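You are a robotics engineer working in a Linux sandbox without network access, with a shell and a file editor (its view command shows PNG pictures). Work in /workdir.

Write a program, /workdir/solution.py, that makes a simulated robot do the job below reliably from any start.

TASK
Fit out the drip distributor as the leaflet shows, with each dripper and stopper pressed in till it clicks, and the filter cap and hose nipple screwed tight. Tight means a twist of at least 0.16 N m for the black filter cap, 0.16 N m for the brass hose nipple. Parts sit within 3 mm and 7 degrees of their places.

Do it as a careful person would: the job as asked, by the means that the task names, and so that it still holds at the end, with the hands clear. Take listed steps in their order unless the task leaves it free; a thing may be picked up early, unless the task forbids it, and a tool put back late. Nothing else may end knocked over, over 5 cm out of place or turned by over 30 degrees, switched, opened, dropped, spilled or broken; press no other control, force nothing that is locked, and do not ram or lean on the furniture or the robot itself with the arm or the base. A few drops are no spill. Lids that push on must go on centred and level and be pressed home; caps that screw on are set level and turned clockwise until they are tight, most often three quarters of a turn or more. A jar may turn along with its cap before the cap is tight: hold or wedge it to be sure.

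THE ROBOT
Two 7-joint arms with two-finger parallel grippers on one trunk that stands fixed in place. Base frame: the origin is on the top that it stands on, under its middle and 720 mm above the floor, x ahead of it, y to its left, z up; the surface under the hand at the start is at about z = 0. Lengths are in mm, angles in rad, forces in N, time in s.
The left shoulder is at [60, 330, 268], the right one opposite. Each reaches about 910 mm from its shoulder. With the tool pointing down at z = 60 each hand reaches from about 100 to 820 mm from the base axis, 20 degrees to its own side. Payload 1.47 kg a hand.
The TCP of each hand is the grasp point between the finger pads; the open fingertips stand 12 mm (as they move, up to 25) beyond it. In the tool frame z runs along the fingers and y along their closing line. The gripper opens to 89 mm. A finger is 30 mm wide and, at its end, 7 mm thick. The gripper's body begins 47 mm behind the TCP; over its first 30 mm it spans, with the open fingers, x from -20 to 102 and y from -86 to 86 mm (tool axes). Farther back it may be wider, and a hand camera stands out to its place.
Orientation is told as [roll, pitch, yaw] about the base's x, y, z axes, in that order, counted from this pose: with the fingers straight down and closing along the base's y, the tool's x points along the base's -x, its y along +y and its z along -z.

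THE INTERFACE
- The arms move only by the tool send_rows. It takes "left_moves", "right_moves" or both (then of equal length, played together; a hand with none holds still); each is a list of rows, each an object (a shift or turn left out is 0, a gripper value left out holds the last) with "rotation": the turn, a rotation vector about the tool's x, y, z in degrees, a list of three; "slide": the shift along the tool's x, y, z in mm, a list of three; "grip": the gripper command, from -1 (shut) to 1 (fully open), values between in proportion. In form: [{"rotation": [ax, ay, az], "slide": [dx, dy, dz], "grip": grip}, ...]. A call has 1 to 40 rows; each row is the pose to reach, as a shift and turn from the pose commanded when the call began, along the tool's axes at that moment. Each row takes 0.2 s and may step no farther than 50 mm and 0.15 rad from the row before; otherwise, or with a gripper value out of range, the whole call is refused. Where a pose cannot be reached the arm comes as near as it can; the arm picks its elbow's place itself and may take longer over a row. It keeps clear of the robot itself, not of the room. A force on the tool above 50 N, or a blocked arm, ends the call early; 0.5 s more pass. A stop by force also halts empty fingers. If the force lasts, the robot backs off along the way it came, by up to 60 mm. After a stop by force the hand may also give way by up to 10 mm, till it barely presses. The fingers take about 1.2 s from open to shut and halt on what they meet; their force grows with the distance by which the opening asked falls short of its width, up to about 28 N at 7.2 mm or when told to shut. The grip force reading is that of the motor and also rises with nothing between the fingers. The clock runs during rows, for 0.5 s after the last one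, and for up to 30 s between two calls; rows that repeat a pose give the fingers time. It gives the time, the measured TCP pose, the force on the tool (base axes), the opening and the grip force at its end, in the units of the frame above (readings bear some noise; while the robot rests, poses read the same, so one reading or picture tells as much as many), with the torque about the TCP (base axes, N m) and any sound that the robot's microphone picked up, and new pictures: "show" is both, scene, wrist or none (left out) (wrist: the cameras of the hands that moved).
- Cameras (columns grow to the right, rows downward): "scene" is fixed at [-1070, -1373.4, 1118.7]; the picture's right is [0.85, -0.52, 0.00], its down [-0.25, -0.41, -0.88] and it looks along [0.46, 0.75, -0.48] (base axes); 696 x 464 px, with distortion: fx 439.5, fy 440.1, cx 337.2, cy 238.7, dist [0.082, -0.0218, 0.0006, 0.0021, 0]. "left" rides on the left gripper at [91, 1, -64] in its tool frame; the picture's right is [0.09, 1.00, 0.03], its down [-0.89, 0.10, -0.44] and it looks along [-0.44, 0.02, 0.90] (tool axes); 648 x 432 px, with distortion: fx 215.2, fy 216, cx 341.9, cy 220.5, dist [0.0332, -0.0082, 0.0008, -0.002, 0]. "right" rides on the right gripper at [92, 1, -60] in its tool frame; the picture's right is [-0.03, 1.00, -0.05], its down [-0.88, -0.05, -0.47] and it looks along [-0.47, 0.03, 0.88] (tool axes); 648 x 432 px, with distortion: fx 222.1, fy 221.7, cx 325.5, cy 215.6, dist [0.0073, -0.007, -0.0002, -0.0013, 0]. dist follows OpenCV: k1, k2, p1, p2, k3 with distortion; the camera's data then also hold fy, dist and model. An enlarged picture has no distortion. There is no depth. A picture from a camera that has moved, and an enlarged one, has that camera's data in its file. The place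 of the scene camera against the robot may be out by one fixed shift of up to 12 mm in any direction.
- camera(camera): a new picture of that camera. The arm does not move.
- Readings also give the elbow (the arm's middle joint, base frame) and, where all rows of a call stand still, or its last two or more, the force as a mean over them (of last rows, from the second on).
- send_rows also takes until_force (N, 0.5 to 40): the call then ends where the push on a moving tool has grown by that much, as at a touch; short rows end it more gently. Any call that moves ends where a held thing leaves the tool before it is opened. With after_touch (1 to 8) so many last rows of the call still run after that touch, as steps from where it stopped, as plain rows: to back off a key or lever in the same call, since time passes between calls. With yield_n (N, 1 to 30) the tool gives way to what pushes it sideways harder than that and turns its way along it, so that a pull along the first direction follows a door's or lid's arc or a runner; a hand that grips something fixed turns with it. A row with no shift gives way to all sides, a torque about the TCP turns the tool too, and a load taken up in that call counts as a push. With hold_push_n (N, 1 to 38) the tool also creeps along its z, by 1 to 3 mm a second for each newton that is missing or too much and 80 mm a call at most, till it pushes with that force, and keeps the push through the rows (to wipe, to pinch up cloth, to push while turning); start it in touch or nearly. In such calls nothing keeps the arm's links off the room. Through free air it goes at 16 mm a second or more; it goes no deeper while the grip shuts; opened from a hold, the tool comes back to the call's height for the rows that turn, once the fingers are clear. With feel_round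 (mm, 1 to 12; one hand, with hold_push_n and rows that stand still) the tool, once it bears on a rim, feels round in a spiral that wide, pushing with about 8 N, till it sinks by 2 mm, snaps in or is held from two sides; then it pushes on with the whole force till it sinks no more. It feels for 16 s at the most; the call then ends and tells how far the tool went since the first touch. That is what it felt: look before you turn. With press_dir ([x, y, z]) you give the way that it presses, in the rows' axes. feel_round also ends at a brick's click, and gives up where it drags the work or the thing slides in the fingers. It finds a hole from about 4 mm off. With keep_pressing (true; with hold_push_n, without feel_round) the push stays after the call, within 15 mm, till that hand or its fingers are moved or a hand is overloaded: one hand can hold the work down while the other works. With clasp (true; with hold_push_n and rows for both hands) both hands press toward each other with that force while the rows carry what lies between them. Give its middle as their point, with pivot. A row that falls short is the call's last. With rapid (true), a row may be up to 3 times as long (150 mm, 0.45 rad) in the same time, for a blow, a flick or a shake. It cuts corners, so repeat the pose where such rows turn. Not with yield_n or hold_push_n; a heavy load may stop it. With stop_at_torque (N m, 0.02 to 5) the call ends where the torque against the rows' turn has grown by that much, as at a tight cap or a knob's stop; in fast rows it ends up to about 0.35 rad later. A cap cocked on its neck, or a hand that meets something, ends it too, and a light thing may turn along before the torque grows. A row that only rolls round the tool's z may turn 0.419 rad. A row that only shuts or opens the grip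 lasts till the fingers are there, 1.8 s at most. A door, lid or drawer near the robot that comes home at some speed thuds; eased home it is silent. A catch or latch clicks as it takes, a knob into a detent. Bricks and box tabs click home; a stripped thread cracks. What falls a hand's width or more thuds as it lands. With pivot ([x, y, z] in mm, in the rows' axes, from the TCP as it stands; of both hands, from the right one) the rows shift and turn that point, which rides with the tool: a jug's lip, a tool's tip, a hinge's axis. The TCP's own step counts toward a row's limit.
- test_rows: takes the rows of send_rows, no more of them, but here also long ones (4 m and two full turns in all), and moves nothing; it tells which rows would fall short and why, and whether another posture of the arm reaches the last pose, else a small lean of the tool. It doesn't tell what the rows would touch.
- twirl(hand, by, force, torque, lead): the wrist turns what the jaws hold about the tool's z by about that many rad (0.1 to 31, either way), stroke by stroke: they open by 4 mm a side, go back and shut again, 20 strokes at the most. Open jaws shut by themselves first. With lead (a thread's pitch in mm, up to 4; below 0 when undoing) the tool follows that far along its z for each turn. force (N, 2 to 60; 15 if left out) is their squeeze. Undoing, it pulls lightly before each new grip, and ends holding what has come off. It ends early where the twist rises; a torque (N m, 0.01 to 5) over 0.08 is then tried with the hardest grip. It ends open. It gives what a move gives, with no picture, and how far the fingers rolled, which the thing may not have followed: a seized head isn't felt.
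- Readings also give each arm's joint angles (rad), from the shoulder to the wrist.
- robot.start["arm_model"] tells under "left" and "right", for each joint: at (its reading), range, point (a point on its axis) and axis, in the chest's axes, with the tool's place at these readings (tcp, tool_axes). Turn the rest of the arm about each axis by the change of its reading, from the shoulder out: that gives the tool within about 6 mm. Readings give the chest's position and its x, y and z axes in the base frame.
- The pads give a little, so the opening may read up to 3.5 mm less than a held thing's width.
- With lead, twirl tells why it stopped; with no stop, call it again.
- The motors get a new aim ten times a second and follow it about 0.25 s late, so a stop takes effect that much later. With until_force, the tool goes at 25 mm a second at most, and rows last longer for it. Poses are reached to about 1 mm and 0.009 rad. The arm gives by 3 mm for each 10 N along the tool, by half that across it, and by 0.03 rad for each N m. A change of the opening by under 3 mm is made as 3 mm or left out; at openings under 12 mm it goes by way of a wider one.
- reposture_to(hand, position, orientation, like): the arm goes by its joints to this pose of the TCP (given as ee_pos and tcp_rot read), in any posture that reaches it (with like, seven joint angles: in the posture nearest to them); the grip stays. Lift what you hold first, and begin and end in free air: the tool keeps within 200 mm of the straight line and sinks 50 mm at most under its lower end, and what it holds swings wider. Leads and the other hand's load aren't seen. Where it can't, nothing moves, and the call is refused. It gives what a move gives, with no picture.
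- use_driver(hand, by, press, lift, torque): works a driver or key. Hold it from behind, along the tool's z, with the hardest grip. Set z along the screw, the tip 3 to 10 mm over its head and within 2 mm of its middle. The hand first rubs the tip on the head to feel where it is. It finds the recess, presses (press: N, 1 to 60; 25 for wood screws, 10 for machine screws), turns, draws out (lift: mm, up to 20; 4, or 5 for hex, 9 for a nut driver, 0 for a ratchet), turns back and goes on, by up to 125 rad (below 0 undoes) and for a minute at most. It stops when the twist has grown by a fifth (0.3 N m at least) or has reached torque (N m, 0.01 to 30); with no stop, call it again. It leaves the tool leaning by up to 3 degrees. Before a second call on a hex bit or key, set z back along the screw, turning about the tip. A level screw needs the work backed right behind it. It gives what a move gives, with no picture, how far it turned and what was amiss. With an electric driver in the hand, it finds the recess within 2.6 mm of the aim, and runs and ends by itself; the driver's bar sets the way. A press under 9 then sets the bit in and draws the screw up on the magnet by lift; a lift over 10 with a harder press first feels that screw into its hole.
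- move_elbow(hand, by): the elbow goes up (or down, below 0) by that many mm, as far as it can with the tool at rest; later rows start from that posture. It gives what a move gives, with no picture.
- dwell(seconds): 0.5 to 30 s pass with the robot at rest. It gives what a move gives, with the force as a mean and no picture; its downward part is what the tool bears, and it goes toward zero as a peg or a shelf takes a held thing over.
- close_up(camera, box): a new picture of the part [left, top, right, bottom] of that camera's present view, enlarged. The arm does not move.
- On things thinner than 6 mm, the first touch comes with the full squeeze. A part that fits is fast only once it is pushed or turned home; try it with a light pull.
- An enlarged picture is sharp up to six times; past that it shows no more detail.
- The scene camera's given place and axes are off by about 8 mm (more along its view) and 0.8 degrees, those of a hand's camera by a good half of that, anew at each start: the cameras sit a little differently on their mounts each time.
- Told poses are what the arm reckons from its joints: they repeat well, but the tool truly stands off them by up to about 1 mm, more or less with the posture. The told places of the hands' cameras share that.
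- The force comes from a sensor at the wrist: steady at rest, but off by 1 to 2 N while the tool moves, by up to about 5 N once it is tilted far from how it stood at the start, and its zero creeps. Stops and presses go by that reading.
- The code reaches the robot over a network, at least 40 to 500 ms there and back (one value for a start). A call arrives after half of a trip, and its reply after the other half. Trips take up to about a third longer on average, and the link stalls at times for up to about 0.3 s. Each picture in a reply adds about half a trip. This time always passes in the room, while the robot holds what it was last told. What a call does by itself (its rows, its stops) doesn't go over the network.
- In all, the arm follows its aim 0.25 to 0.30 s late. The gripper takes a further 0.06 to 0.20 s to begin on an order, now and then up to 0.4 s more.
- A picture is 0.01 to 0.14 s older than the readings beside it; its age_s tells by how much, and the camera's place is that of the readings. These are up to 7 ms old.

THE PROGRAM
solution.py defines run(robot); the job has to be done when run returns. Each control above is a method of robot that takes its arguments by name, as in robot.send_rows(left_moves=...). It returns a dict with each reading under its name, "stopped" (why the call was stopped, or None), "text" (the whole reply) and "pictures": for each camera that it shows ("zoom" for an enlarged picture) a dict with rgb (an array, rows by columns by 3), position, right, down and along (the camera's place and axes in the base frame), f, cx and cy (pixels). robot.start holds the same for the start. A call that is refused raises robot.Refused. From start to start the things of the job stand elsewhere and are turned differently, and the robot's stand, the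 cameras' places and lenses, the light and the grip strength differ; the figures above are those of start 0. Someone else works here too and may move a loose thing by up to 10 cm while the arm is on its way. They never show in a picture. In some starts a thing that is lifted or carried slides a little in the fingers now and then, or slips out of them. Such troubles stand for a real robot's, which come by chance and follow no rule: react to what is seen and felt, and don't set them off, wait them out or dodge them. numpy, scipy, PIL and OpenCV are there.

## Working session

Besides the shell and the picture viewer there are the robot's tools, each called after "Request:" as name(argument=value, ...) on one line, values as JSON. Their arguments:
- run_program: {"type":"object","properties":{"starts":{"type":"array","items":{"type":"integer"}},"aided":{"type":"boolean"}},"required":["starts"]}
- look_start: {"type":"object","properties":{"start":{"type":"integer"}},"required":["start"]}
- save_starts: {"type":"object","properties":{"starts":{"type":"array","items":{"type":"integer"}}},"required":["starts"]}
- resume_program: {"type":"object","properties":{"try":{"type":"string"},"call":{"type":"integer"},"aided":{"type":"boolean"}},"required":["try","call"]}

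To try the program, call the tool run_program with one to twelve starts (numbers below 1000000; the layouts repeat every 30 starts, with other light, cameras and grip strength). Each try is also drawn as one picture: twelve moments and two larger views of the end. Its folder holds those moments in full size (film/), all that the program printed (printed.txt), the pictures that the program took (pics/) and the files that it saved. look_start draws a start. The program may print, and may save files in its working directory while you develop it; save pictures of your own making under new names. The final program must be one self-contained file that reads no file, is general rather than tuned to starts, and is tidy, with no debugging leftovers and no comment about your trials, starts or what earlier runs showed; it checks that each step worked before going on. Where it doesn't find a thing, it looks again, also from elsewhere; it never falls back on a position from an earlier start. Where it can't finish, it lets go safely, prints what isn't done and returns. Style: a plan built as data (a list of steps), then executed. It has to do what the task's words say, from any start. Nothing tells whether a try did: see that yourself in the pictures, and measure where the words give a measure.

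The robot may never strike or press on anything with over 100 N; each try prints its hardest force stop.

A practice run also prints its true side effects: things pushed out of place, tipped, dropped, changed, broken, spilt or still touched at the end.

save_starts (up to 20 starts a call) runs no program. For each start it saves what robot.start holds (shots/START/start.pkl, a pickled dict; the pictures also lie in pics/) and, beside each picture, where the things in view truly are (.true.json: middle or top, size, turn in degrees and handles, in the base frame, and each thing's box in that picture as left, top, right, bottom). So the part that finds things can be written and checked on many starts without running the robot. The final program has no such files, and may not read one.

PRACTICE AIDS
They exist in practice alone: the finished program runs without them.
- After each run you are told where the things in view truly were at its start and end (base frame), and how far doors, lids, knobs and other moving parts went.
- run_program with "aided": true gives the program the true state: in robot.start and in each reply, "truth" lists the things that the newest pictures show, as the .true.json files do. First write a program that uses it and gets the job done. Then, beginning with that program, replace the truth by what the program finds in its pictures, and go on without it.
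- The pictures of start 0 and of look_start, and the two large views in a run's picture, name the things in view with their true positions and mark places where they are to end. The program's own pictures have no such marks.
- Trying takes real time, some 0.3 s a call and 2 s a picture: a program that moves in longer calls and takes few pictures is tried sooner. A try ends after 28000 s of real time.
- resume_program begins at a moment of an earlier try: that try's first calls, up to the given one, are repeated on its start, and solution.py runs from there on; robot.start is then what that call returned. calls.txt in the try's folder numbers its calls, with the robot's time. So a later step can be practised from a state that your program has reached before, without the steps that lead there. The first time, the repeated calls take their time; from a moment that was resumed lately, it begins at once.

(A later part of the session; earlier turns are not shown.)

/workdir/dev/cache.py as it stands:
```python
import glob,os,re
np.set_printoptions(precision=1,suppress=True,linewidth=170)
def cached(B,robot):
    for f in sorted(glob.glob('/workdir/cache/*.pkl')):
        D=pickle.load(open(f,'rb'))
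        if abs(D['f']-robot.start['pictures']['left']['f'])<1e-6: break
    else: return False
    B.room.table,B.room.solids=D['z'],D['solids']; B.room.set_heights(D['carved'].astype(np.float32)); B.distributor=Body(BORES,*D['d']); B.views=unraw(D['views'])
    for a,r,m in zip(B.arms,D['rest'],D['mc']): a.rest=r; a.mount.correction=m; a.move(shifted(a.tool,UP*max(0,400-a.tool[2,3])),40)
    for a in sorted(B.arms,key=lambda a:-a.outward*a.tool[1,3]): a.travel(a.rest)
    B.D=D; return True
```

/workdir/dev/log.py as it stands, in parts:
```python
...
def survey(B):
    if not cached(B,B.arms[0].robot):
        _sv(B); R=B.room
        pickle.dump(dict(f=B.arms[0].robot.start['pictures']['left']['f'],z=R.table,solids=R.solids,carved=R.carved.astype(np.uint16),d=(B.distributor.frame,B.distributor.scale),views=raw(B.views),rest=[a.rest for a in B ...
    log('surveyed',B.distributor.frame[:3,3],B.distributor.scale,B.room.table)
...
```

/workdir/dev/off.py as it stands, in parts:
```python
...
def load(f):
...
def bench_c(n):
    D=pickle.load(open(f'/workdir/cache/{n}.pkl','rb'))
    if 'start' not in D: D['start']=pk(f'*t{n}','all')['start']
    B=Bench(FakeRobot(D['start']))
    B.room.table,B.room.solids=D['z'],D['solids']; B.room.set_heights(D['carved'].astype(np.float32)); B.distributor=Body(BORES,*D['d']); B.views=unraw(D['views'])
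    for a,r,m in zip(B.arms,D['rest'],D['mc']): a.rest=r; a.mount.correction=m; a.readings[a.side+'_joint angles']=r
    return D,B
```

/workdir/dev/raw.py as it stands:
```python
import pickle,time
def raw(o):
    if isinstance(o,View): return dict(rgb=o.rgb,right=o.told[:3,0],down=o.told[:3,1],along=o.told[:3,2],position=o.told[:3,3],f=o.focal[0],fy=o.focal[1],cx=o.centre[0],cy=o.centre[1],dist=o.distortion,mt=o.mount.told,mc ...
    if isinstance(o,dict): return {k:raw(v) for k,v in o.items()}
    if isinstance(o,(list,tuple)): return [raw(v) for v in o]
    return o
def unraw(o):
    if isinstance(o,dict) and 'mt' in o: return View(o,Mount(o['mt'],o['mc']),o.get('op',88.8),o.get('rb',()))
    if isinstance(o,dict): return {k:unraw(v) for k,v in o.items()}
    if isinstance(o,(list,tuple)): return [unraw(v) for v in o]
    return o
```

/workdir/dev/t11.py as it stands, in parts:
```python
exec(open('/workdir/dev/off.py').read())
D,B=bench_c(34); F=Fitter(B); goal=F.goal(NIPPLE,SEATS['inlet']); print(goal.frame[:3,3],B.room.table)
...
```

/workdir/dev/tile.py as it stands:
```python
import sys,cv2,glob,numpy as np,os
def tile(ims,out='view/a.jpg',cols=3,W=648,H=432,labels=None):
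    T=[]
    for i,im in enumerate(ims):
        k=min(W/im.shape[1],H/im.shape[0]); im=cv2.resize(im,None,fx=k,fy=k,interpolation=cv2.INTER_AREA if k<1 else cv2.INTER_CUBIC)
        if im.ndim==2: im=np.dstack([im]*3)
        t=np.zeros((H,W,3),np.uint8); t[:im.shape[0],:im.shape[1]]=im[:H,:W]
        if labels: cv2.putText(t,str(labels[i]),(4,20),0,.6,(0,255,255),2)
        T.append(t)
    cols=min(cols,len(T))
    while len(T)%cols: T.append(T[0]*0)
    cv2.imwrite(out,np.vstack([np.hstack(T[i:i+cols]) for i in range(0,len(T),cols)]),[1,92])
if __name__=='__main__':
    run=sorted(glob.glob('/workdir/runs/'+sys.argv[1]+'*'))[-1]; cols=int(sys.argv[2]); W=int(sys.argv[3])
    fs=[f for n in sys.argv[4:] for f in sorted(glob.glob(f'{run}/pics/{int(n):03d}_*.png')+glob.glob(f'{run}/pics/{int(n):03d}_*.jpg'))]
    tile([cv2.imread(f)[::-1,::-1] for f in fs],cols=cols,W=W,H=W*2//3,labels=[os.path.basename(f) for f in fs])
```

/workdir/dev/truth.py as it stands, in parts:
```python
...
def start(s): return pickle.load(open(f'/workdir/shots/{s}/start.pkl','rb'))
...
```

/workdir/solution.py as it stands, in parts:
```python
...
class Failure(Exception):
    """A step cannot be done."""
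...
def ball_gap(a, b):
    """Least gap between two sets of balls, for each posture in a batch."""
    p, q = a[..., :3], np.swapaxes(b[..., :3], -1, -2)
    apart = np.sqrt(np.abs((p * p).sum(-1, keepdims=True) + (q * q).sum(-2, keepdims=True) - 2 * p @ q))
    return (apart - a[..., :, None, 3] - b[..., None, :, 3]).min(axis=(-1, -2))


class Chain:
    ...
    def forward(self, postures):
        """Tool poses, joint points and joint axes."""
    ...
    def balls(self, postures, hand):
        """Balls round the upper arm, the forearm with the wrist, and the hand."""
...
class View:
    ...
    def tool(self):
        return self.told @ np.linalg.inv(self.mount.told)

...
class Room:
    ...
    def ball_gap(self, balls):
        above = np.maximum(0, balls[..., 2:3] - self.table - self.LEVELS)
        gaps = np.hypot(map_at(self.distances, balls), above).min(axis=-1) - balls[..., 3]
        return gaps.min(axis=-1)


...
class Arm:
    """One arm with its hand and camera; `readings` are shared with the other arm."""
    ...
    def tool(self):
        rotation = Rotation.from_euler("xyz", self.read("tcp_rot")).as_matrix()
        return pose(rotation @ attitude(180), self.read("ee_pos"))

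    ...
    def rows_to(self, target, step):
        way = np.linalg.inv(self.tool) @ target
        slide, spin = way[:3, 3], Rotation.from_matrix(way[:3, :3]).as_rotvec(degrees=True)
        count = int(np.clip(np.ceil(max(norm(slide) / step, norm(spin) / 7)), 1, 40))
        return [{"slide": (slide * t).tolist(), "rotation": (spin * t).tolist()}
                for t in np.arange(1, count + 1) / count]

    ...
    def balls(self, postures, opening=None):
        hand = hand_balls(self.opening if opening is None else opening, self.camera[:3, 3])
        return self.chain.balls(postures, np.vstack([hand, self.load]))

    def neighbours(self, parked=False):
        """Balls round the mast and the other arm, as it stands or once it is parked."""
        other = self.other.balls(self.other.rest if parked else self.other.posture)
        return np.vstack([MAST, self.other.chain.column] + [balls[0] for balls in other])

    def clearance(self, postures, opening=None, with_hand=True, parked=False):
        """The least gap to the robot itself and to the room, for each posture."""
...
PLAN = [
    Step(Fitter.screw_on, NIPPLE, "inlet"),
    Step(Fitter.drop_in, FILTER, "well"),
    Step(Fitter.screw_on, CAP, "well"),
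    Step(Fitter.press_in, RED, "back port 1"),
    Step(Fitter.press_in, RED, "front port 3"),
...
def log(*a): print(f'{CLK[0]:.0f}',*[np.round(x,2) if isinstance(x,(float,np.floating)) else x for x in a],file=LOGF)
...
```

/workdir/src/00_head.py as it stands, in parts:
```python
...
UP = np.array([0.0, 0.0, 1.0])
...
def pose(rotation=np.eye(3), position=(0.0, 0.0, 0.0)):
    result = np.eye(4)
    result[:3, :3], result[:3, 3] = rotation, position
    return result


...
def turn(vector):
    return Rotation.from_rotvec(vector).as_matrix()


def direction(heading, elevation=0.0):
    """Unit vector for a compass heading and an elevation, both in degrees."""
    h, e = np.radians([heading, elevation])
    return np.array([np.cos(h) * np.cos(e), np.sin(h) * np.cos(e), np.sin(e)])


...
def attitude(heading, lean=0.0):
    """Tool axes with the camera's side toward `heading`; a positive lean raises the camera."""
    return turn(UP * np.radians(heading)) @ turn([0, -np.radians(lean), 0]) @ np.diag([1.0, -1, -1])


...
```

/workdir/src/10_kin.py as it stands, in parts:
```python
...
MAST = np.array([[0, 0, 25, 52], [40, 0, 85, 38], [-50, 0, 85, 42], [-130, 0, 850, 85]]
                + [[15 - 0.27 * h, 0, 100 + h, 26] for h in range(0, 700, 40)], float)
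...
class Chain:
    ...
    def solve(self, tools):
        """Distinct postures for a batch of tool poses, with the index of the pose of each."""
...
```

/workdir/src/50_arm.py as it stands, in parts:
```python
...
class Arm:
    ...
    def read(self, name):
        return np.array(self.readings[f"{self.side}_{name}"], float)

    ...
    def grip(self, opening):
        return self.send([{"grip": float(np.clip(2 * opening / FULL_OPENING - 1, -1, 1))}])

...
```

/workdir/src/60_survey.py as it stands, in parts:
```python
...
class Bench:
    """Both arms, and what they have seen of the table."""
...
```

```bash
cd /workdir; cat dev/mk.sh; cat > dev/x.py <<'E'
def words(r): return [l[:400] for l in r['text'].split('\n') if not l.startswith(('left_','right_','chest','clock'))]
np.set_printoptions(precision=2)
_hop=Arm._hop
def hop(a,s,e):
    log(' hop',s,'->',e,'now',a.posture,'clr',a.clearance(e[None]),a.chain.forward(e)[0][0,:3,3]); return _hop(a,s,e)
Arm._hop=hop
_mv=Arm.move
def mv(a,t,*x,**k):
    try: return _mv(a,t,*x,**k)
    except Trouble:
        log('short',a.tool[:3,3],t[:3,3],a.posture,words(a.readings))
        log(words(a.robot.test_rows(**{a.side+'_moves':a.rows_to(t,500)})))
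        u,f,h=a.balls(a.posture); o=np.concatenate([f[:,5:],h],1)
        log('gaps col',np.array([ball_gap(b[None],a.chain.column) for b in o[0]]).round(),'upper',np.array([ball_gap(b[None],u[0]) for b in o[0]]).round(),'nb',np.array([ball_gap(b[None],a.neighbours()) for b in np.vstack([u[0],f[0],h[0]])]).round())
        raise Failure('x')
Arm.move=mv
E
sh dev/mk.sh; cat dev/x.py >> solution.py; cat >> solution.py <<'E'
_run2=run
def run(robot):
    global PLAN
    if abs(robot.start['pictures']['left']['f']-pickle.load(open('/workdir/cache/30.pkl','rb'))['f'])>1e-6: PLAN=PLAN[3:4]
    _run2(robot)
E
grep -A8 "STEP filter cap" runs/021_start39/log.txt | cut -c1-120;  grep -A7 "STEP filter cap" runs/020_start42/log.txt | cut -c1-120
```

```text
cd /workdir; cat src/*.py dev/raw.py dev/cache.py dev/log.py $@ > solution.py; python -m py_compile solution.py
for f in runs/*/cache.pkl; do [ -e $f ] && n=${f#*_start} && mv $f cache/${n%/*}.pkl; done; true
293 STEP filter cap at the well
312 identify filter cap [  58.  -570.    22.5] None #14
319 identify filter cap [  18.  -406.    22.5] None #15
326 identify filter cap [  56.  -548.    22.5] None #16
332 identify filter cap [  86.  -476.    22.5] None #17
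338 identify filter cap [  92.  -494.    22.5] None #18
344 identify filter cap [ 114.  -408.    22.5] None #19
352 identify filter cap [ 328.  -108.    22.5] [ 328.  -113.1   18.5] h-70 e90 m0.89 #20
352  choose left 1.39 direct phi0 skew0 play16
309 STEP filter cap at the well
330 identify filter cap [  12. -250.   25.] None #11
341 identify filter cap [ 426. -664.   25.] None #12
347 identify filter cap [ 436. -676.   25.] None #13
356 identify filter cap [ 240. -220.   59.] None #14
364 identify filter cap [ 424. -734.   25.] None #15
373 identify filter cap [ 356. -212.   25.] [ 350.9 -214.8   21. ] h5 e90 m0.82 #16
373  choose left 1.52 direct phi-0 skew0 play16
```

Request:
run_program(starts=[30,39,46])

```text
start 30: the program ran to its end; ended at 56 s after 34 calls; force stops 0; side effects: none; picture: runs/022_start30/film.png
truly, at the start (base frame, mm): red dripper middle [232.0, -726.0, 10.0], turned 132.0 degrees; green dripper middle [390.0, -518.0, 10.0], turned -103.0 degrees; white stopper middle [118.0, -653.0, 8.0], turned -164.0 degrees; red dripper middle [62.0, -598.0, 10.0], turned 45.0 degrees; blue dripper middle [406.0, -671.0, 10.0], turned -113.0 degrees; white stopper middle [463.0, -687.0, 8.0], turned -175.0 degrees; red dripper middle [192.0, -650.0, 12.0], turned -96.0 degrees; blue dripper middle [259.0, -545.0, 12.0], turned 175.0 degrees; black filter cap middle [164.0, -419.0, 20.0], turned 86.0 degrees; brass hose nipple middle [183.0, -299.0, 12.0], turned -159.0 degrees; steel hoop middle [417.0, 14.0, 8.0], turned -38.0 degrees; pressing plate middle [245.0, -13.0, 48.0], turned -111.0 degrees; red yoke middle [303.0, 139.0, 8.0], turned 4.0 degrees; brass spreader middle [327.0, -708.0, 10.0], turned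 -65.0 degrees; drip distributor leaflet middle [524.0, -376.0, 127.0], turned -82.0 degrees; black piston nut middle [383.0, -864.0, 7.0], turned -109.0 degrees
truly, at the end (base frame, mm): red dripper middle [232.0, -726.0, 10.0], turned 132.0 degrees; green dripper middle [390.0, -518.0, 10.0], turned -103.0 degrees; white stopper middle [118.0, -653.0, 8.0], turned -164.0 degrees; red dripper middle [62.0, -598.0, 10.0], turned 45.0 degrees; blue dripper middle [406.0, -671.0, 10.0], turned -113.0 degrees; white stopper middle [463.0, -687.0, 8.0], turned -175.0 degrees; red dripper middle [192.0, -650.0, 12.0], turned -96.0 degrees; blue dripper middle [259.0, -545.0, 12.0], turned 175.0 degrees; black filter cap middle [164.0, -419.0, 20.0], turned 86.0 degrees; brass hose nipple middle [183.0, -299.0, 12.0], turned -159.0 degrees
Stopped: x. Not done: hose nipple at the inlet, mesh filter at the well, filter cap at the well, red dripper at the back port 1, red dripper at the front port 3, red dripper at the back port 4, blue dripper at the front port 1, blue dripper at the front port 4, green dripper at the back port 2, white stopper at the front port 2, white stopper at the back port 3.

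start 39: the program ran to its end; ended at 48 s after 34 calls; force stops 0; side effects: none; picture: runs/022_start39/film.png
truly, at the start (base frame, mm): mesh filter middle [177.0, 66.0, 21.0], turned -47.0 degrees; red dripper middle [-21.0, -481.0, 5.0], turned 89.0 degrees; green dripper middle [338.0, -587.0, 5.0], turned -132.0 degrees; white stopper middle [242.0, -608.0, 3.0], turned -14.0 degrees; red dripper middle [215.0, -518.0, 17.0], turned -138.0 degrees; blue dripper middle [87.0, -484.0, 5.0], turned -120.0 degrees; white stopper middle [345.0, -521.0, 3.0], turned -135.0 degrees; red dripper middle [74.0, -431.0, 5.0], turned -91.0 degrees; blue dripper middle [56.0, -564.0, 5.0], turned 103.0 degrees; black filter cap middle [328.0, -113.0, 13.0], turned 18.0 degrees; brass hose nipple middle [308.0, -205.0, 7.0], turned 149.0 degrees; drip distributor leaflet middle [592.0, -254.0, 126.0], turned -78.0 degrees; steel hoop middle [391.0, 95.0, 3.0], turned -143.0 degrees; brass spreader middle [113.0, -643.0, 5.0], turned -106.0 degrees; black piston nut middle [240.0, -737.0, 3.0], turned -126.0 degrees; split leather middle [165.0, -908.0, 1.0], turned -38.0 degrees
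truly, at the end (base frame, mm): mesh filter middle [177.0, 66.0, 21.0], turned -47.0 degrees; red dripper middle [-21.0, -481.0, 5.0], turned 89.0 degrees; green dripper middle [338.0, -587.0, 5.0], turned -132.0 degrees; white stopper middle [242.0, -608.0, 3.0], turned -14.0 degrees; red dripper middle [215.0, -518.0, 17.0], turned -138.0 degrees; blue dripper middle [87.0, -484.0, 5.0], turned -120.0 degrees; white stopper middle [345.0, -521.0, 3.0], turned -135.0 degrees; red dripper middle [74.0, -431.0, 5.0], turned -91.0 degrees; blue dripper middle [56.0, -564.0, 5.0], turned 103.0 degrees; black filter cap middle [328.0, -113.0, 13.0], turned 18.0 degrees; brass hose nipple middle [308.0, -205.0, 7.0], turned 149.0 degrees; berry press pan middle [259.0, 398.0, 90.0], turned -92.0 degrees
Stopped: x. Not done: red dripper at the back port 1.

start 46: the program ran to its end; ended at 53 s after 31 calls; force stops 0; side effects: none; picture: runs/022_start46/film.png
truly, at the start (base frame, mm): mesh filter middle [82.0, 736.0, 19.0], turned 106.0 degrees; red dripper middle [442.0, 221.0, 1.0], turned 178.0 degrees; green dripper middle [2.0, 203.0, 1.0], turned 103.0 degrees; red dripper middle [169.0, 128.0, 1.0], turned 96.0 degrees; blue dripper middle [379.0, 267.0, 1.0], turned -13.0 degrees; white stopper middle [271.0, 100.0, -1.0], turned 93.0 degrees; red dripper middle [210.0, 263.0, 8.0], turned 48.0 degrees; blue dripper middle [380.0, 200.0, 1.0], turned -24.0 degrees; black filter cap middle [326.0, 477.0, 11.0], turned 93.0 degrees; brass hose nipple middle [367.0, 337.0, 3.0], turned 114.0 degrees; drip distributor leaflet middle [551.0, 503.0, 126.0], turned -99.0 degrees; pump piston leaflet middle [532.0, -7.0, 126.0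], turned -86.0 degrees; black piston nut middle [391.0, -17.0, -2.0], turned -91.0 degrees; red valve disc middle [303.0, 20.0, -4.0], turned -61.0 degrees; steel hoop middle [378.0, 825.0, -1.0], turned -57.0 degrees; new leather middle [367.0, -227.0, -3.0], turned -122.0 degrees
truly, at the end (base frame, mm): mesh filter middle [82.0, 736.0, 19.0], turned 106.0 degrees; red dripper middle [442.0, 221.0, 1.0], turned 178.0 degrees; green dripper middle [2.0, 203.0, 1.0], turned 103.0 degrees; white stopper middle [129.0, 250.0, -1.0], turned 16.0 degrees; red dripper middle [169.0, 128.0, 1.0], turned 96.0 degrees; blue dripper middle [379.0, 267.0, 1.0], turned -13.0 degrees; white stopper middle [271.0, 100.0, -1.0], turned 93.0 degrees; red dripper middle [210.0, 263.0, 8.0], turned 48.0 degrees; blue dripper middle [380.0, 200.0, 1.0], turned -24.0 degrees; black filter cap middle [326.0, 477.0, 11.0], turned 93.0 degrees; brass hose nipple middle [367.0, 337.0, 3.0], turned 114.0 degrees
Stopped: x. Not done: red dripper at the back port 1.
```

```bash
cd /workdir; for n in 30 39 46; do grep -B9 -A3 -m1 " short " runs/022_start$n/log.txt | grep -v "no way there" | cut -c1-420; grep -A3 -m1 "^[0-9]* short " runs/022_start$n/log.txt | tail -1| cut -c1-300; done
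```

```text
36  hop [ 1.15 -0.09  0.01  2.64  2.4  -0.99 -0.54] -> [ 1.26 -0.06  0.01  2.65  2.55 -1.18 -0.4 ] now [ 0.98 -0.1   0.18  2.64  2.41 -0.97 -0.55] clr [53.91] [ 229.85 -266.05  179.77]
37  hop [ 1.26 -0.06  0.01  2.65  2.55 -1.18 -0.4 ] -> [ 1.37 -0.03  0.01  2.67  2.7  -1.37 -0.26] now [ 1.02 -0.06  0.25  2.65  2.56 -1.17 -0.4 ] clr [8.37] [ 180.41 -290.46  209.23]
40  hop [ 1.37 -0.03  0.01  2.67  2.7  -1.37 -0.26] -> [ 1.42  0.42  0.01  2.65  2.66 -0.99 -0.04] now [ 0.85 -0.03  0.52  2.66  2.7  -1.36 -0.28] clr [8.37] [ 180.41 -290.46   89.23]
40  hop [ 1.37 -0.03  0.01  2.67  2.7  -1.37 -0.26] -> [ 1.4   0.2   0.01  2.66  2.68 -1.18 -0.15] now [ 0.85 -0.03  0.52  2.66  2.7  -1.36 -0.28] clr [13.94] [ 183.82 -283.3   149.72]
42  hop [ 1.4   0.2   0.01  2.66  2.68 -1.18 -0.15] -> [ 1.42  0.42  0.01  2.65  2.66 -0.99 -0.04] now [ 1.35  0.2   0.05  2.66  2.67 -1.18 -0.14] clr [8.37] [ 180.41 -290.46   89.23]
45 TROUBLE the right hand fell short: out of reach
45 short [ 181.8 -286.5  125.4] [ 180.41 -290.46   89.23] [ 1.36  0.28  0.07  2.67  2.67 -1.1  -0.08] ["right hand out of reach, approached as far as the arm can: row 1 (row 1: the arm would meet the robot's body; short by 12.0 mm and 0.0 rad)", "right joints allow a turn about the tool's z of: [0.349, 0.0]"]
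45 ["right hand would fall short: row 1 (row 1: the arm would meet the robot's body; short by 36.0 mm and 0.017 rad; no clear posture reaches the last pose from here; it does with the tool turned by [-0.244, -0.087, 0.0] rad about the base axes)"]
45 gaps col [162. 160. 166. 168. 182. 201.  32.  29.  11.  29.  50.  85.  86. 113.  69.  79.  80.  52.  71.  83. 107. 133.] upper [126. 145. 167. 173. 192. 214. 135. 122.  93.  83.  83. 174. 166. 177. 121. 114. 134.  91. 103. 104. 119. 136.] nb [249. 236. 227. 222. 220. 223. 231. 231. 156. 160. 146. 133. 120. 107.  94.  80.  67.  40.  61.  90. 271. 254. 237. 198. 169. 275. 260. 247. 203. 173. 161. 271. 251.
 150. 126. 100.]
 150. 126. 100.]
33  hop [-0.68 -0.15  0.17  2.65  2.46 -1.01  0.11] -> [-0.72 -0.12  0.18  2.63  2.66 -1.18 -0.07] now [-0.65 -0.15  0.13  2.65  2.46 -1.01  0.11] clr [44.87] [  91.67 -490.34  182.39]
34  hop [-0.72 -0.12  0.18  2.63  2.66 -1.18 -0.07] -> [-0.76 -0.08  0.19  2.62  2.86 -1.35 -0.25] now [-0.63 -0.12  0.1   2.64  2.65 -1.18 -0.05] clr [9.11] [  81.16 -430.99  203.27]
36  hop [-0.76 -0.08  0.19  2.62  2.86 -1.35 -0.25] -> [-0.67  0.34  0.16  2.63  2.78 -0.97 -0.02] now [-0.63 -0.08  0.07  2.62  2.85 -1.35 -0.25] clr [9.11] [  81.16 -430.99   83.27]
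36  hop [-0.76 -0.08  0.19  2.62  2.86 -1.35 -0.25] -> [-0.71  0.13  0.18  2.63  2.82 -1.16 -0.13] now [-0.63 -0.08  0.07  2.62  2.85 -1.35 -0.25] clr [14.64] [  85.51 -437.13  143.35]
37  hop [-0.71  0.13  0.18  2.63  2.82 -1.16 -0.13] -> [-0.67  0.34  0.16  2.63  2.78 -0.97 -0.02] now [-0.61  0.13  0.07  2.62  2.83 -1.15 -0.15] clr [9.11] [  81.16 -430.99   83.27]
40 TROUBLE the right hand fell short: out of reach
40 short [  83.4 -434.   116.5] [  81.16 -430.99   83.27] [-0.67  0.22  0.15  2.63  2.81 -1.07 -0.09] ["right hand out of reach, approached as far as the arm can: row 1 (row 1: the arm would meet the robot's body; short by 11.0 mm and 0.0 rad)", "right joints allow a turn about the tool's z of: [0.0, 0.0]"]
40 ["right hand would fall short: row 1 (row 1: the arm would meet the robot's body; short by 33.0 mm and 0.0 rad; no clear posture reaches the last pose from here; it does with the tool turned by [0.035, 0.262, 0.0] rad about the base axes)"]
40 gaps col [169. 169. 175. 186. 195. 209.  12.  19.  14.  27.  54.  52.  61.  90.  60.  76.  87.  17.  59.  87. 111. 138.] upper [127. 146. 168. 181. 197. 216. 126. 114.  89.  74.  77. 154. 146. 156. 107. 104. 130.  50.  85.  99. 117. 133.] nb [243. 222. 247. 272. 298. 324. 349. 415. 368. 465. 469. 473. 478. 482. 486. 490. 484. 462. 489. 518. 357. 362. 348. 364. 383. 397. 407. 437. 405. 415. 409. 383. 419.
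 418. 440. 464.]
 418. 440. 464.]
38  hop [ 0.5   0.17 -0.1   1.5  -0.06  1.6  -0.11] -> [ 1.37  0.76 -0.04  1.16 -0.05  1.46 -0.29] now [ 0.47  0.16 -0.08  1.5  -0.06  1.59 -0.11] clr [22.92] [210.67 253.95 141.21]
38  hop [ 0.5   0.17 -0.1   1.5  -0.06  1.6  -0.11] -> [ 0.94  0.46 -0.07  1.33 -0.05  1.53 -0.2 ] now [ 0.47  0.16 -0.08  1.5  -0.06  1.59 -0.11] clr [58.56] [430.1   90.13 251.2 ]
40  hop [ 0.94  0.46 -0.07  1.33 -0.05  1.53 -0.2 ] -> [ 1.37  0.76 -0.04  1.16 -0.05  1.46 -0.29] now [ 0.92  0.46 -0.05  1.33 -0.06  1.53 -0.2 ] clr [23.02] [210.67 253.95 141.21]
40  hop [ 0.94  0.46 -0.07  1.33 -0.05  1.53 -0.2 ] -> [ 1.16  0.61 -0.06  1.24 -0.05  1.5  -0.25] now [ 0.92  0.46 -0.05  1.33 -0.06  1.53 -0.2 ] clr [109.17] [333.45 186.71 198.41]
42  hop [ 1.16  0.61 -0.06  1.24 -0.05  1.5  -0.25] -> [ 1.37  0.76 -0.04  1.16 -0.05  1.46 -0.29] now [ 1.13  0.61 -0.02  1.24 -0.07  1.5  -0.24] clr [23.1] [210.67 253.95 141.21]
48 TROUBLE the right hand fell short: out of reach
48 short [238.3 239.2 154.6] [210.67 253.95 141.21] [ 0.85  0.85  0.76  1.17 -0.57  1.58 -0.01] ['right hand out of reach, approached as far as the arm can: row 1 (row 1: the arm would meet the other arm; short by 11.0 mm and 0.017 rad)', "right joints allow a turn about the tool's z of: [0.0, -0.349]"]
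48 ['right hand would fall short: row 1 (row 1: the arm would meet the other arm; short by 34.0 mm and 0.07 rad; no clear posture reaches the last pose from here; it does with the tool turned by [0.175, 0.192, -0.052] rad about the base axes)']
48 gaps col [401. 434. 468. 524. 512. 502. 528. 535. 550. 534. 535. 516. 522. 523. 521. 525. 500. 613. 605. 540. 554. 569.] upper [134. 174. 214. 267. 265. 258. 378. 371. 366. 339. 326. 378. 371. 364. 339. 325. 301. 429. 408. 322. 325. 331.] nb [233. 199. 188. 187. 197. 218. 246. 242. 175. 258. 223. 190. 160. 134. 113. 100.  94. 129.  99.  65. 145. 146. 165. 118. 109. 110. 107.  83.  78.  75. 123. 100. 108.
  94. 106. 106.]
  94. 106. 106.]
```

```bash
cd /workdir; cat > dev/x2.py <<'E'
def words(r): return [l[:400] for l in r['text'].split('\n') if not l.startswith(('left_','right_','chest','clock'))]
def run(robot):
    B=Bench(robot); B.survey(); a=B.arms[1]; rng=np.random.default_rng(0); out=[]; a.grip(36); t0=time.time()
    for cat,c,N in (('own',a.base,300),('other',a.other.base,300),('mast',np.zeros(3),150)):
        n=0
        while n<N:
            tools=np.array([pose(turn(direction(rng.uniform(0,360))*rng.uniform(0,1.))@attitude(rng.uniform(0,360)),c+direction(rng.uniform(-110,110))*rng.uniform(80,260)+UP*rng.choice([20,20,70,140])) for _ in range(50)])
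            P,I=a.chain.solve(tools)
            if not len(I): continue
            u,f,h=a.balls(P); o=np.concatenate([f[:,5:],h],1)
            g=np.min([ball_gap(np.concatenate([u,f,h],1),a.neighbours()),ball_gap(o,a.chain.column)],axis=0)
            for i in set(I):
                j=np.flatnonzero(I==i); j=j[g[j].argmax()]
                if -12<g[j]<(40 if cat=='own' else 80):
                    try: w=words(robot.test_rows(right_moves=a.rows_to(tools[i],50)[-1:]))
                    except robot.Refused as e: w=['REF '+str(e)]
                    out.append((cat,tools[i],P[j],w)); n+=1
        log(cat,time.time()-t0); pickle.dump((out,a.other.posture),open('probe.pkl','wb'))
E
sh dev/mk.sh dev/x2.py
```

```text
(no output)
```

Request:
run_program(starts=[46], aided=true)

```text
start 46: the program ran to its end; ended at 99 s after 772 calls; force stops 0; side effects: none; picture: runs/023_start46/film.png
truly, at the start (base frame, mm): mesh filter middle [82.0, 736.0, 19.0], turned 106.0 degrees; red dripper middle [442.0, 221.0, 1.0], turned 178.0 degrees; green dripper middle [2.0, 203.0, 1.0], turned 103.0 degrees; red dripper middle [169.0, 128.0, 1.0], turned 96.0 degrees; blue dripper middle [379.0, 267.0, 1.0], turned -13.0 degrees; white stopper middle [271.0, 100.0, -1.0], turned 93.0 degrees; red dripper middle [210.0, 263.0, 8.0], turned 48.0 degrees; blue dripper middle [380.0, 200.0, 1.0], turned -24.0 degrees; black filter cap middle [326.0, 477.0, 11.0], turned 93.0 degrees; brass hose nipple middle [367.0, 337.0, 3.0], turned 114.0 degrees; drip distributor leaflet middle [551.0, 503.0, 126.0], turned -99.0 degrees; pump piston leaflet middle [532.0, -7.0, 126.0], turned -86.0 degrees; black piston nut middle [391.0, -17.0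, -2.0], turned -91.0 degrees; red valve disc middle [303.0, 20.0, -4.0], turned -61.0 degrees; steel hoop middle [378.0, 825.0, -1.0], turned -57.0 degrees; new leather middle [367.0, -227.0, -3.0], turned -122.0 degrees
truly, at the end (base frame, mm): mesh filter middle [82.0, 736.0, 19.0], turned 106.0 degrees; red dripper middle [442.0, 221.0, 1.0], turned 178.0 degrees; green dripper middle [2.0, 203.0, 1.0], turned 103.0 degrees; white stopper middle [129.0, 250.0, -1.0], turned 16.0 degrees; red dripper middle [169.0, 128.0, 1.0], turned 96.0 degrees; blue dripper middle [379.0, 267.0, 1.0], turned -13.0 degrees; white stopper middle [271.0, 100.0, -1.0], turned 93.0 degrees; red dripper middle [210.0, 263.0, 8.0], turned 48.0 degrees; blue dripper middle [380.0, 200.0, 1.0], turned -24.0 degrees; black filter cap middle [326.0, 477.0, 11.0], turned 93.0 degrees; brass hose nipple middle [367.0, 337.0, 3.0], turned 114.0 degrees
```

```bash
cd /workdir; cat runs/023_start46/log.txt | tail -4; cat > dev/t12.py <<'E'
exec(open('/workdir/dev/off.py').read())
import collections
out,op=pickle.load(open('/workdir/runs/023_start46/probe.pkl','rb')); D,B=bench_c(46); a=B.arms[1]
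C=collections.Counter((c,re.sub(r'-?[\d.]+','#',' '.join(w))[:260]) for c,t,p,w in out)
for k,v in sorted(C.items(),key=lambda x:-x[1])[:14]: print(v,k)
E
python dev/t12.py
```

```text
10 surveyed [237.7 391.5 -10.4] 1.07 -9.99
12 own 85.98
12 other 185.62
12 mast 227.14
131 ('other', 'every row is in reach')
77 ('own', "right hand would fall short: row # (row #: the arm would meet the robot's body; short by # mm and # rad; another posture of the arm reaches the last pose)")
66 ('mast', "right hand would fall short: row # (row #: the arm would meet the robot's body; short by # mm and # rad; another posture of the arm reaches the last pose)")
65 ('own', "right hand would fall short: row # (row #: the arm would meet the robot's body; short by # mm and # rad; no clear posture reaches the last pose from here; it does with the tool turned by [#, #, #] rad about the base axes)")
64 ('own', 'every row is in reach')
59 ('mast', 'every row is in reach')
55 ('other', 'right hand would fall short: row # (row #: the arm would meet the other arm; short by # mm and # rad; no clear posture reaches the last pose from here; it does with the tool turned by [#, #, #] rad about the base axes)')
35 ('own', "right hand would fall short: row # (row #: the arm would meet the robot's body; short by # mm and # rad; no clear posture reaches the last pose from here)")
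34 ('other', "right hand would fall short: row # (row #: the arm would meet the robot's body; short by # mm and # rad; no clear posture reaches the last pose from here; it does with the tool turned by [#, #, #] rad about the base axes)")
31 ('other', "right hand would fall short: row # (row #: the arm would meet the robot's body; short by # mm and # rad; another posture of the arm reaches the last pose)")
30 ('own', 'right hand would fall short: row # (row #: joint #, # at its end (# is at the shoulder); short by # mm and # rad; another posture of the arm reaches the last pose)')
27 ('own', 'right hand would fall short: row # (row #: joint #, # at its end (# is at the shoulder); short by # mm and # rad; no clear posture reaches the last pose from here; it does with the tool turned by [#, #, #] rad about the base axes)')
21 ('other', "right hand would fall short: row # (row #: the arm would meet the robot's body; short by # mm and # rad; no clear posture reaches the last pose from here)")
15 ('other', 'right hand would fall short: row # (row #: the arm would meet the other arm; short by # mm and # rad; no clear posture reaches the last pose from here)')
```

```bash
cd /workdir; cat > dev/t12.py <<'E'
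exec(open('/workdir/dev/off.py').read())
out,op=pickle.load(open('/workdir/runs/023_start46/probe.pkl','rb')); D,B=bench_c(46); a=B.arms[1]; a.readings['left_joint angles']=op
cat=np.array([o[0] for o in out]); T=np.array([o[1] for o in out]); P=np.array([o[2] for o in out]); ok=np.array(['no clear' not in ' '.join(o[3]) for o in out])
u,f,h=a.balls(P,36); o=np.concatenate([f[:,5:],h],1); al=np.concatenate([u,f,h],1)
ob=np.vstack([b[0] for b in a.other.balls(op)])
G=dict(own=ball_gap(o,a.chain.column),ocol=ball_gap(al,a.other.chain.column),oarm=ball_gap(al,ob),mast=ball_gap(al,MAST))
def hist(g,m,edges): print('   ',' '.join(f'{e}:{ok[m&(g>=e)&(g<e2)].sum()}/{(m&(g>=e)&(g<e2)).sum()}' for e,e2 in zip(edges,edges[1:])))
if __name__=='__main__':
  for k in G:
    m=np.all([G[j]>(60 if j!='own' else 40) for j in G if j!=k],axis=0); print(k); hist(G[k],m,list(range(-10,50,5))+[50,60,70,80,100,200])
  print('both'); hist(np.minimum(G['ocol'],G['oarm']),(cat=='other')&(G['mast']>60),list(range(-10,50,5))+[50,60,70,80,100,200])
  for i in np.flatnonzero(~ok&(np.min(list(G.values()),axis=0)>22)):
    k=min(G,key=lambda k:G[k][i]); S_={'own':a.chain.column,'ocol':a.other.chain.column,'oarm':ob,'mast':MAST}[k]; bs=o[i] if k=='own' else al[i]
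    j=np.argmin([ball_gap(b[None],S_) for b in bs]); print(k,[int(G[q][i]) for q in G],j-len(bs),bs[j].round(),T[i,:3,3].round(),out[i][3][0][42:70])
E
python dev/t12.py | head -60
```

```text
own
    -10:0/18 -5:2/25 0:3/25 5:12/32 10:12/23 15:13/23 20:24/29 25:19/22 30:16/17 35:18/18 40:0/0 45:0/0 50:3/3 60:2/2 70:1/1 80:0/0 100:8/8
ocol
    -10:0/6 -5:0/3 0:0/2 5:1/3 10:0/7 15:5/8 20:4/7 25:3/4 30:4/5 35:9/13 40:5/6 45:6/9 50:12/15 60:19/22 70:17/17 80:3/3 100:11/11
oarm
    -10:0/0 -5:0/0 0:0/1 5:0/0 10:0/0 15:0/0 20:0/0 25:1/1 30:0/0 35:0/1 40:1/1 45:1/2 50:0/0 60:1/1 70:3/3 80:6/9 100:40/40
mast
    -10:10/13 -5:15/16 0:12/12 5:9/9 10:7/7 15:13/13 20:16/16 25:12/12 30:15/15 35:18/18 40:6/6 45:7/7 50:12/12 60:17/17 70:19/19 80:14/16 100:15/16
both
    -10:0/10 -5:0/7 0:1/8 5:3/7 10:0/10 15:8/15 20:4/8 25:4/6 30:4/7 35:9/17 40:7/10 45:6/11 50:14/19 60:19/22 70:16/16 80:3/3 100:4/4
own [23, 544, 491, 269] -11 [ 149. -366.   28.   19.] [ 151. -389.   20.]  the arm would meet the robo
own [22, 591, 465, 259] -9 [  11. -410.   48.   18.] [  37. -461.   20.]  joint 2, 4 at its end (1 is
own [29, 475, 426, 180] -11 [ 163. -329.   63.   19.] [ 165. -352.   70.]  the arm would meet the robo
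own [30, 481, 345, 183] -9 [ 160. -352.   60.   18.] [ 191. -391.   20.]  the arm would meet the robo
own [25, 474, 406, 180] -9 [ 137. -389.   72.   18.] [ 166. -410.   20.]  the arm would meet the robo
own [25, 518, 464, 252] -14 [ 157. -323.   73.   18.] [ 189. -336.   20.]  the arm would meet the robo
oarm [353, 68, 46, 117] -17 [146. 181. 386.  38.] [227. 217. 140.]  the arm would meet the othe
oarm [302, 59, 59, 124] -1 [138. 199. 307.  46.] [210. 192.  70.]  the arm would meet the othe
ocol [333, 36, 75, 113] -6 [154. 257. 170.  29.] [175. 225.  70.]  the arm would meet the othe
ocol [385, 24, 73, 85] -5 [167. 345. 127.  30.] [252. 294.  70.]  the arm would meet the robo
ocol [317, 49, 49, 115] -12 [184. 255. 231.  42.] [253. 301. 140.]  the arm would meet the othe
ocol [349, 32, 32, 111] -7 [176. 276. 261.  42.] [196. 268. 140.]  the arm would meet the othe
ocol [423, 41, 79, 55] -17 [182. 298. 302.  38.] [278. 370.  70.]  the arm would meet the othe
ocol [422, 35, 76, 53] -17 [183. 297. 251.  38.] [267. 385.  20.]  the arm would meet the othe
oarm [335, 58, 36, 126] -1 [161. 231. 380.  46.] [222. 211. 140.]  the arm would meet the othe
ocol [391, 52, 55, 73] -14 [183. 352. 175.  18.] [228. 379. 140.]  the arm would meet the othe
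ocol [410, 33, 72, 56] -17 [176. 282. 261.  38.] [231. 366.  20.]  the arm would meet the othe
ocol [422, 34, 68, 50] -17 [165. 299. 324.  38.] [200. 249.  70.]  the arm would meet the othe
ocol [415, 44, 72, 60] -17 [171. 284. 324.  38.] [223. 256.  70.]  the arm would meet the othe
ocol [374, 67, 84, 190] -14 [197. 302. 181.  18.] [240. 279. 140.]  the arm would meet the othe
ocol [401, 62, 91, 97] -5 [205. 349. 219.  30.] [263. 289. 140.]  the arm would meet the othe
ocol [351, 31, 41, 123] -5 [140. 247. 189.  30.] [202. 164. 140.]  the arm would meet the othe
ocol [358, 29, 68, 64] -1 [176. 275. 244.  46.] [276. 237.  20.]  the arm would meet the othe
ocol [419, 30, 70, 47] -17 [176. 291. 257.  38.] [284. 308.  20.]  the arm would meet the othe
ocol [379, 35, 73, 89] -5 [178. 337. 129.  30.] [200. 241.  70.]  the arm would meet the othe
ocol [425, 50, 71, 85] -17 [173. 292. 338.  38.] [310. 394. 140.]  the arm would meet the othe
ocol [404, 61, 96, 85] -17 [191. 262. 301.  38.] [276. 350.  70.]  the arm would meet the othe
ocol [354, 23, 67, 97] -5 [167. 330. 137.  30.] [205. 244.  70.]  the arm would meet the othe
oarm [356, 67, 36, 117] -17 [130. 184. 377.  38.] [240. 183. 140.]  the arm would meet the othe
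ocol [347, 37, 70, 134] -5 [178. 303. 218.  30.] [221. 231. 140.]  the arm would meet the othe
ocol [385, 58, 96, 184] -1 [208. 293. 301.  46.] [260. 366.  70.]  the arm would meet the othe
ocol [382, 40, 58, 71] -1 [195. 299. 283.  46.] [238. 180.  70.]  the arm would meet the robo
ocol [373, 47, 105, 186] -14 [162. 270. 114.  18.] [208. 270.  70.]  the arm would meet the othe
ocol [401, 52, 111, 179] -5 [167. 246. 102.  30.] [220. 306.  20.]  the arm would meet the othe
ocol [403, 38, 58, 82] -6 [180. 343. 235.  29.] [203. 386. 140.]  the arm would meet the othe
ocol [360, 34, 73, 73] -1 [183. 276. 254.  46.] [218. 201.  20.]  the arm would meet the othe
ocol [411, 26, 56, 80] -6 [132. 248. 225.  29.] [137. 183. 140.]  the arm would meet the othe
ocol [395, 42, 49, 81] -5 [178. 373. 215.  30.] [225. 299. 140.]  the arm would meet the othe
oarm [369, 47, 38, 110] -17 [141. 205. 368.  38.] [239. 286. 140.]  the arm would meet the othe
ocol [379, 47, 91, 78] -5 [191. 317.  54.  30.] [298. 337.  20.]  the arm would meet the robo
ocol [409, 36, 73, 135] -5 [169. 281.  86.  30.] [213. 364.  20.]  the arm would meet the othe
ocol [366, 47, 67, 91] -12 [196. 286. 191.  42.] [214. 268.  70.]  the arm would meet the othe
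own [22, 344, 318, 36] -5 [ -12. -253.   87.   30.] [  74. -217.   20.]  joint 2 at its end (1 is at
```

```bash
cd /workdir; cat > solution.py <<'E'
import numpy as np
def words(r): return [l[:230] for l in r['text'].split('\n') if not l.startswith(('left_','right_','chest','clock'))]
def run(robot):
    def show(t,r): print(t,r.get('clock'),np.round(r['left_joint angles'],2),round(r['left_tcp_rot'][2],2),r['left_ee_pos'][2],r['left_width'],words(r) if t!='s' else '')
    show('s',robot.start)
    for s in (1,-1): print(words(robot.test_rows(left_moves=[{'rotation':[0,0,s*a]} for a in range(30,181,30)])))
    for i in range(5): show('tw',robot.twirl(hand='left',by=2.0,force=20,torque=.3,lead=1.8))
    for s in (1,-1): print(words(robot.test_rows(left_moves=[{'rotation':[0,0,s*a]} for a in range(30,181,30)])))
E
```

```text
(no output)
```

Request:
resume_program(try="021_start34", call=47)

```text
start 34: the program ran to its end; ended at 187 s after 9 calls; force stops 0; side effects: dh nipple is still touched; picture: runs/024_start34/film.png
truly, at the start (base frame, mm): mesh filter middle [453.0, 586.0, 18.0], turned 29.0 degrees; red dripper middle [169.0, 31.0, 2.0], turned -144.0 degrees; green dripper middle [391.0, 113.0, 2.0], turned -96.0 degrees; white stopper middle [395.0, 178.0, 0.0], turned -114.0 degrees; red dripper middle [53.0, 117.0, 2.0], turned 95.0 degrees; blue dripper middle [265.0, 14.0, 2.0], turned -134.0 degrees; white stopper middle [314.0, 51.0, 0.0], turned 24.0 degrees; blue dripper middle [10.0, 190.0, 2.0], turned -104.0 degrees; black filter cap middle [403.0, 450.0, 10.0], turned 56.0 degrees; brass hose nipple middle [359.0, 373.0, 4.0], turned -10.0 degrees; pump piston leaflet middle [495.0, -132.0, 119.0],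 turned -92.0 degrees; red valve disc middle [324.0, -18.0, -3.0], turned -79.0 degrees; drip distributor leaflet middle [599.0, 310.0, 119.0], turned -86.0 degrees; black piston nut middle [337.0, -167.0, -1.0], turned -68.0 degrees; brass spreader middle [155.0, -37.0, 2.0], turned -48.0 degrees; steel hoop middle [418.0, 691.0, -1.0], turned -131.0 degrees
truly, at the end (base frame, mm): mesh filter middle [453.0, 586.0, 18.0], turned 29.0 degrees; red dripper middle [169.0, 31.0, 2.0], turned -144.0 degrees; green dripper middle [391.0, 113.0, 2.0], turned -96.0 degrees; white stopper middle [395.0, 178.0, 0.0], turned -114.0 degrees; red dripper middle [53.0, 117.0, 2.0], turned 95.0 degrees; blue dripper middle [265.0, 14.0, 2.0], turned -134.0 degrees; white stopper middle [314.0, 51.0, 0.0], turned 24.0 degrees; red dripper middle [120.0, 142.0, 1.0], turned 65.0 degrees; blue dripper middle [10.0, 190.0, 2.0], turned -104.0 degrees; black filter cap middle [431.0, 358.0, 10.0], turned 56.0 degrees; brass hose nipple middle [221.0, 463.0, 56.0], turned 86.0 degrees; pressing plate middle [240.0, 700.0, 39.0], turned -85.0 degrees; steel hoop middle [418.0, 691.0, -1.0], turned -131.0 degrees; red yoke middle [333.0, 836.0, 0.0], turned -14.0 degrees; drip distributor leaflet middle [599.0, 310.0, 119.0], turned -86.0 degrees; wire guard middle [460.0, -473.0, 43.0], turned 178.0 degrees
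s 74.8 [-2.27 -0.51  1.28  2.71 -2.38 -0.75  0.19] 1.83 71.9 39.2 
['every row is in reach']
['every row is in reach']
tw 83.4 [-1.65 -0.11  0.9   2.64 -2.99 -0.57 -1.05] -0.17 71.0 39.2 ['fingers rolled: 2.007', 'strokes: 2']
tw 99.3 [-1.34 -0.09  0.62  2.64 -3.06 -0.56 -1.9 ] -1.12 70.3 38.8 ['fingers rolled: 2.007', 'strokes: 3']
tw 130.1 [-1.31 -0.09  0.6   2.64 -3.07 -0.56 -3.06] -2.29 70.0 27.2 ['fingers rolled: 0.75', 'strokes: 4', 'stopped: the arm has no room for the strokes']
tw 157.3 [-1.35 -0.1   0.65  2.65 -3.07 -0.56 -3.05] -2.29 70.0 27.2 ['fingers rolled: 0.052', 'strokes: 3', 'stopped: the arm has no room for the strokes']
tw 186.3 [-1.43 -0.1   0.75  2.65 -3.07 -0.56 -3.06] -2.31 70.2 27.2 ['fingers rolled: 0.052', 'strokes: 3', 'stopped: the arm has no room for the strokes']
['left hand would fall short: row 1, 2, 3, 4, 5, 6 (row 1: joint 5, 7 at its end (1 is at the shoulder); short by 1.0 mm and 0.524 rad; another posture of the arm reaches the last pose)']
['every row is in reach']
```

```bash
cd /workdir; awk '$2>249 && $2<256 || $2>293 && $2<299' runs/021_start32/calls.txt;  awk '$2>361 && $2<376' runs/021_start36/calls.txt; cat src/00_head.py > solution.py; cat >> solution.py <<'E'
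def words(r): return [l[:200] for l in r['text'].split('\n') if not l.startswith(('left_','right_','chest','clock'))]
def run(robot):
    L=[robot.start]
    def show(t,r): L.append(r); print(t,r.get('clock'),r['left_ee_pos'],np.round(r['left_tcp_rot'],3),r['left_contact_force'],r['left_torque'],words(r))
    show('s',robot.start)
    def down(): return -(Rotation.from_euler('xyz',L[-1]['left_tcp_rot']).as_matrix()@attitude(180))[2]
    def feel(d,**k): show(str(k),robot.send_rows(left_moves=[{'slide':(down()*s).tolist()} for s in np.arange(2,d+.1,2)],**k))
    feel(8,until_force=4)
    feel(10,until_force=8,yield_n=2)
    feel(10,until_force=8,yield_n=2)
    feel(12,until_force=8,yield_n=2)
E
```

```text
92 249.3 s send_rows
93 251.0 s send_rows
94 253.7 s send_rows
95 254.8 s send_rows
115 293.1 s reposture_to
116 294.2 s send_rows
117 295.8 s send_rows
118 297.7 s send_rows
137 362.5 s send_rows
138 373.4 s send_rows
139 374.6 s dwell
140 375.7 s send_rows
```

Request:
resume_program(try="021_start32", call=94)

```text
start 32: the program ran to its end; ended at 258 s after 4 calls; force stops 0; side effects: dh filter is still touched; picture: runs/025_start32/film.png
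truly, at the start (base frame, mm): mesh filter middle [448.0, 392.0, 24.0], turned -163.0 degrees; red dripper middle [504.0, 170.0, 7.0], turned 26.0 degrees; green dripper middle [57.0, 198.0, 7.0], turned -27.0 degrees; white stopper middle [327.0, 205.0, 5.0], turned -58.0 degrees; red dripper middle [61.0, 125.0, 7.0], turned 171.0 degrees; blue dripper middle [377.0, 165.0, 7.0], turned -162.0 degrees; white stopper middle [429.0, 203.0, 5.0], turned 127.0 degrees; red dripper middle [381.0, 212.0, 7.0], turned 41.0 degrees; blue dripper middle [190.0, 214.0, 7.0], turned 103.0 degrees; black filter cap middle [136.0, 587.0, 16.0], turned -69.0 degrees; brass hose nipple middle [400.0, 455.0, 9.0], turned -15.0 degrees; pump piston leaflet middle [519.0, -93.0, 130.0], turned -92.0 degrees; red valve disc middle [355.0, 30.0, 2.0], turned -57.0 degrees; black piston nut middle [374.0, -124.0, 5.0], turned -133.0 degrees; new leather middle [364.0, -196.0, 3.0], turned -58.0 degrees; brass spreader middle [174.0, 10.0, 8.0], turned -130.0 degrees
truly, at the end (base frame, mm): mesh filter middle [287.0, 468.0, 74.0], turned -139.0 degrees; red dripper middle [504.0, 170.0, 7.0], turned 26.0 degrees; green dripper middle [57.0, 198.0, 7.0], turned -27.0 degrees; white stopper middle [327.0, 205.0, 5.0], turned -58.0 degrees; red dripper middle [61.0, 125.0, 7.0], turned 171.0 degrees; blue dripper middle [377.0, 165.0, 7.0], turned -162.0 degrees; white stopper middle [429.0, 203.0, 5.0], turned 127.0 degrees; red dripper middle [381.0, 212.0, 7.0], turned 41.0 degrees; blue dripper middle [190.0, 214.0, 7.0], turned 103.0 degrees; black filter cap middle [136.0, 587.0, 16.0], turned -69.0 degrees; brass hose nipple middle [241.0, 501.0, 55.0], turned -149.0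 degrees; steel hoop middle [400.0, 735.0, 5.0], turned -65.0 degrees; drip distributor leaflet middle [624.0, 508.0, 130.0], turned -86.0 degrees; pressing plate middle [263.0, 807.0, 50.0], turned -136.0 degrees; wire guard middle [486.0, -434.0, 48.0], turned 178.0 degrees; short wall middle [487.0, -406.0, 48.0], turned 178.0 degrees
s 253.2 [282.3, 464.3, 111.7] [-0.021 -0.26  -2.613] [-0.6, 0.9, -0.5] [0.02, -0.13, 0.04] ["left joints allow a turn about the tool's z of: [4.014, -4.014]", 'the left tool went since the first touch: [0.0, -0.1, -5.6]', 'stopped in row 2 (left hand): it sank and bears again, or is held from two sides; the commanded pose is now the measured one']
{'until_force': 4} 254.4 [282.4, 464.3, 111.7] [-0.021 -0.262 -2.613] [-0.4, 0.3, 0.7] [-0.01, -0.07, 0.0] ["left joints allow a turn about the tool's z of: [4.014, -4.014]", "stopped in row 2 (left hand): the force on the tool changed by as much as was asked; the commanded pose now lies on the row's line, as far along as the tool got"]
{'until_force': 8, 'yield_n': 2} 255.6 [282.5, 464.4, 111.3] [-0.021 -0.262 -2.613] [-0.4, 0.3, 0.3] [0.03, -0.1, 0.03] ["left joints allow a turn about the tool's z of: [4.014, -4.014]", "stopped in row 3 (left hand): the force on the tool changed by as much as was asked; the commanded pose now lies on the row's line, as far along as the tool got"]
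{'until_force': 8, 'yield_n': 2} 256.8 [282.5, 464.4, 111.2] [-0.021 -0.262 -2.613] [-0.4, 0.3, 0.9] [0.01, -0.06, 0.03] ["left joints allow a turn about the tool's z of: [4.014, -4.014]", "stopped in row 3 (left hand): the force on the tool changed by as much as was asked; the commanded pose now lies on the row's line, as far along as the tool got"]
{'until_force': 8, 'yield_n': 2} 258.0 [282.4, 464.4, 110.8] [-0.021 -0.262 -2.613] [-0.5, 0.3, 0.6] [0.01, -0.1, 0.04] ["left joints allow a turn about the tool's z of: [4.014, -4.014]", "stopped in row 3 (left hand): the force on the tool changed by as much as was asked; the commanded pose now lies on the row's line, as far along as the tool got"]
```

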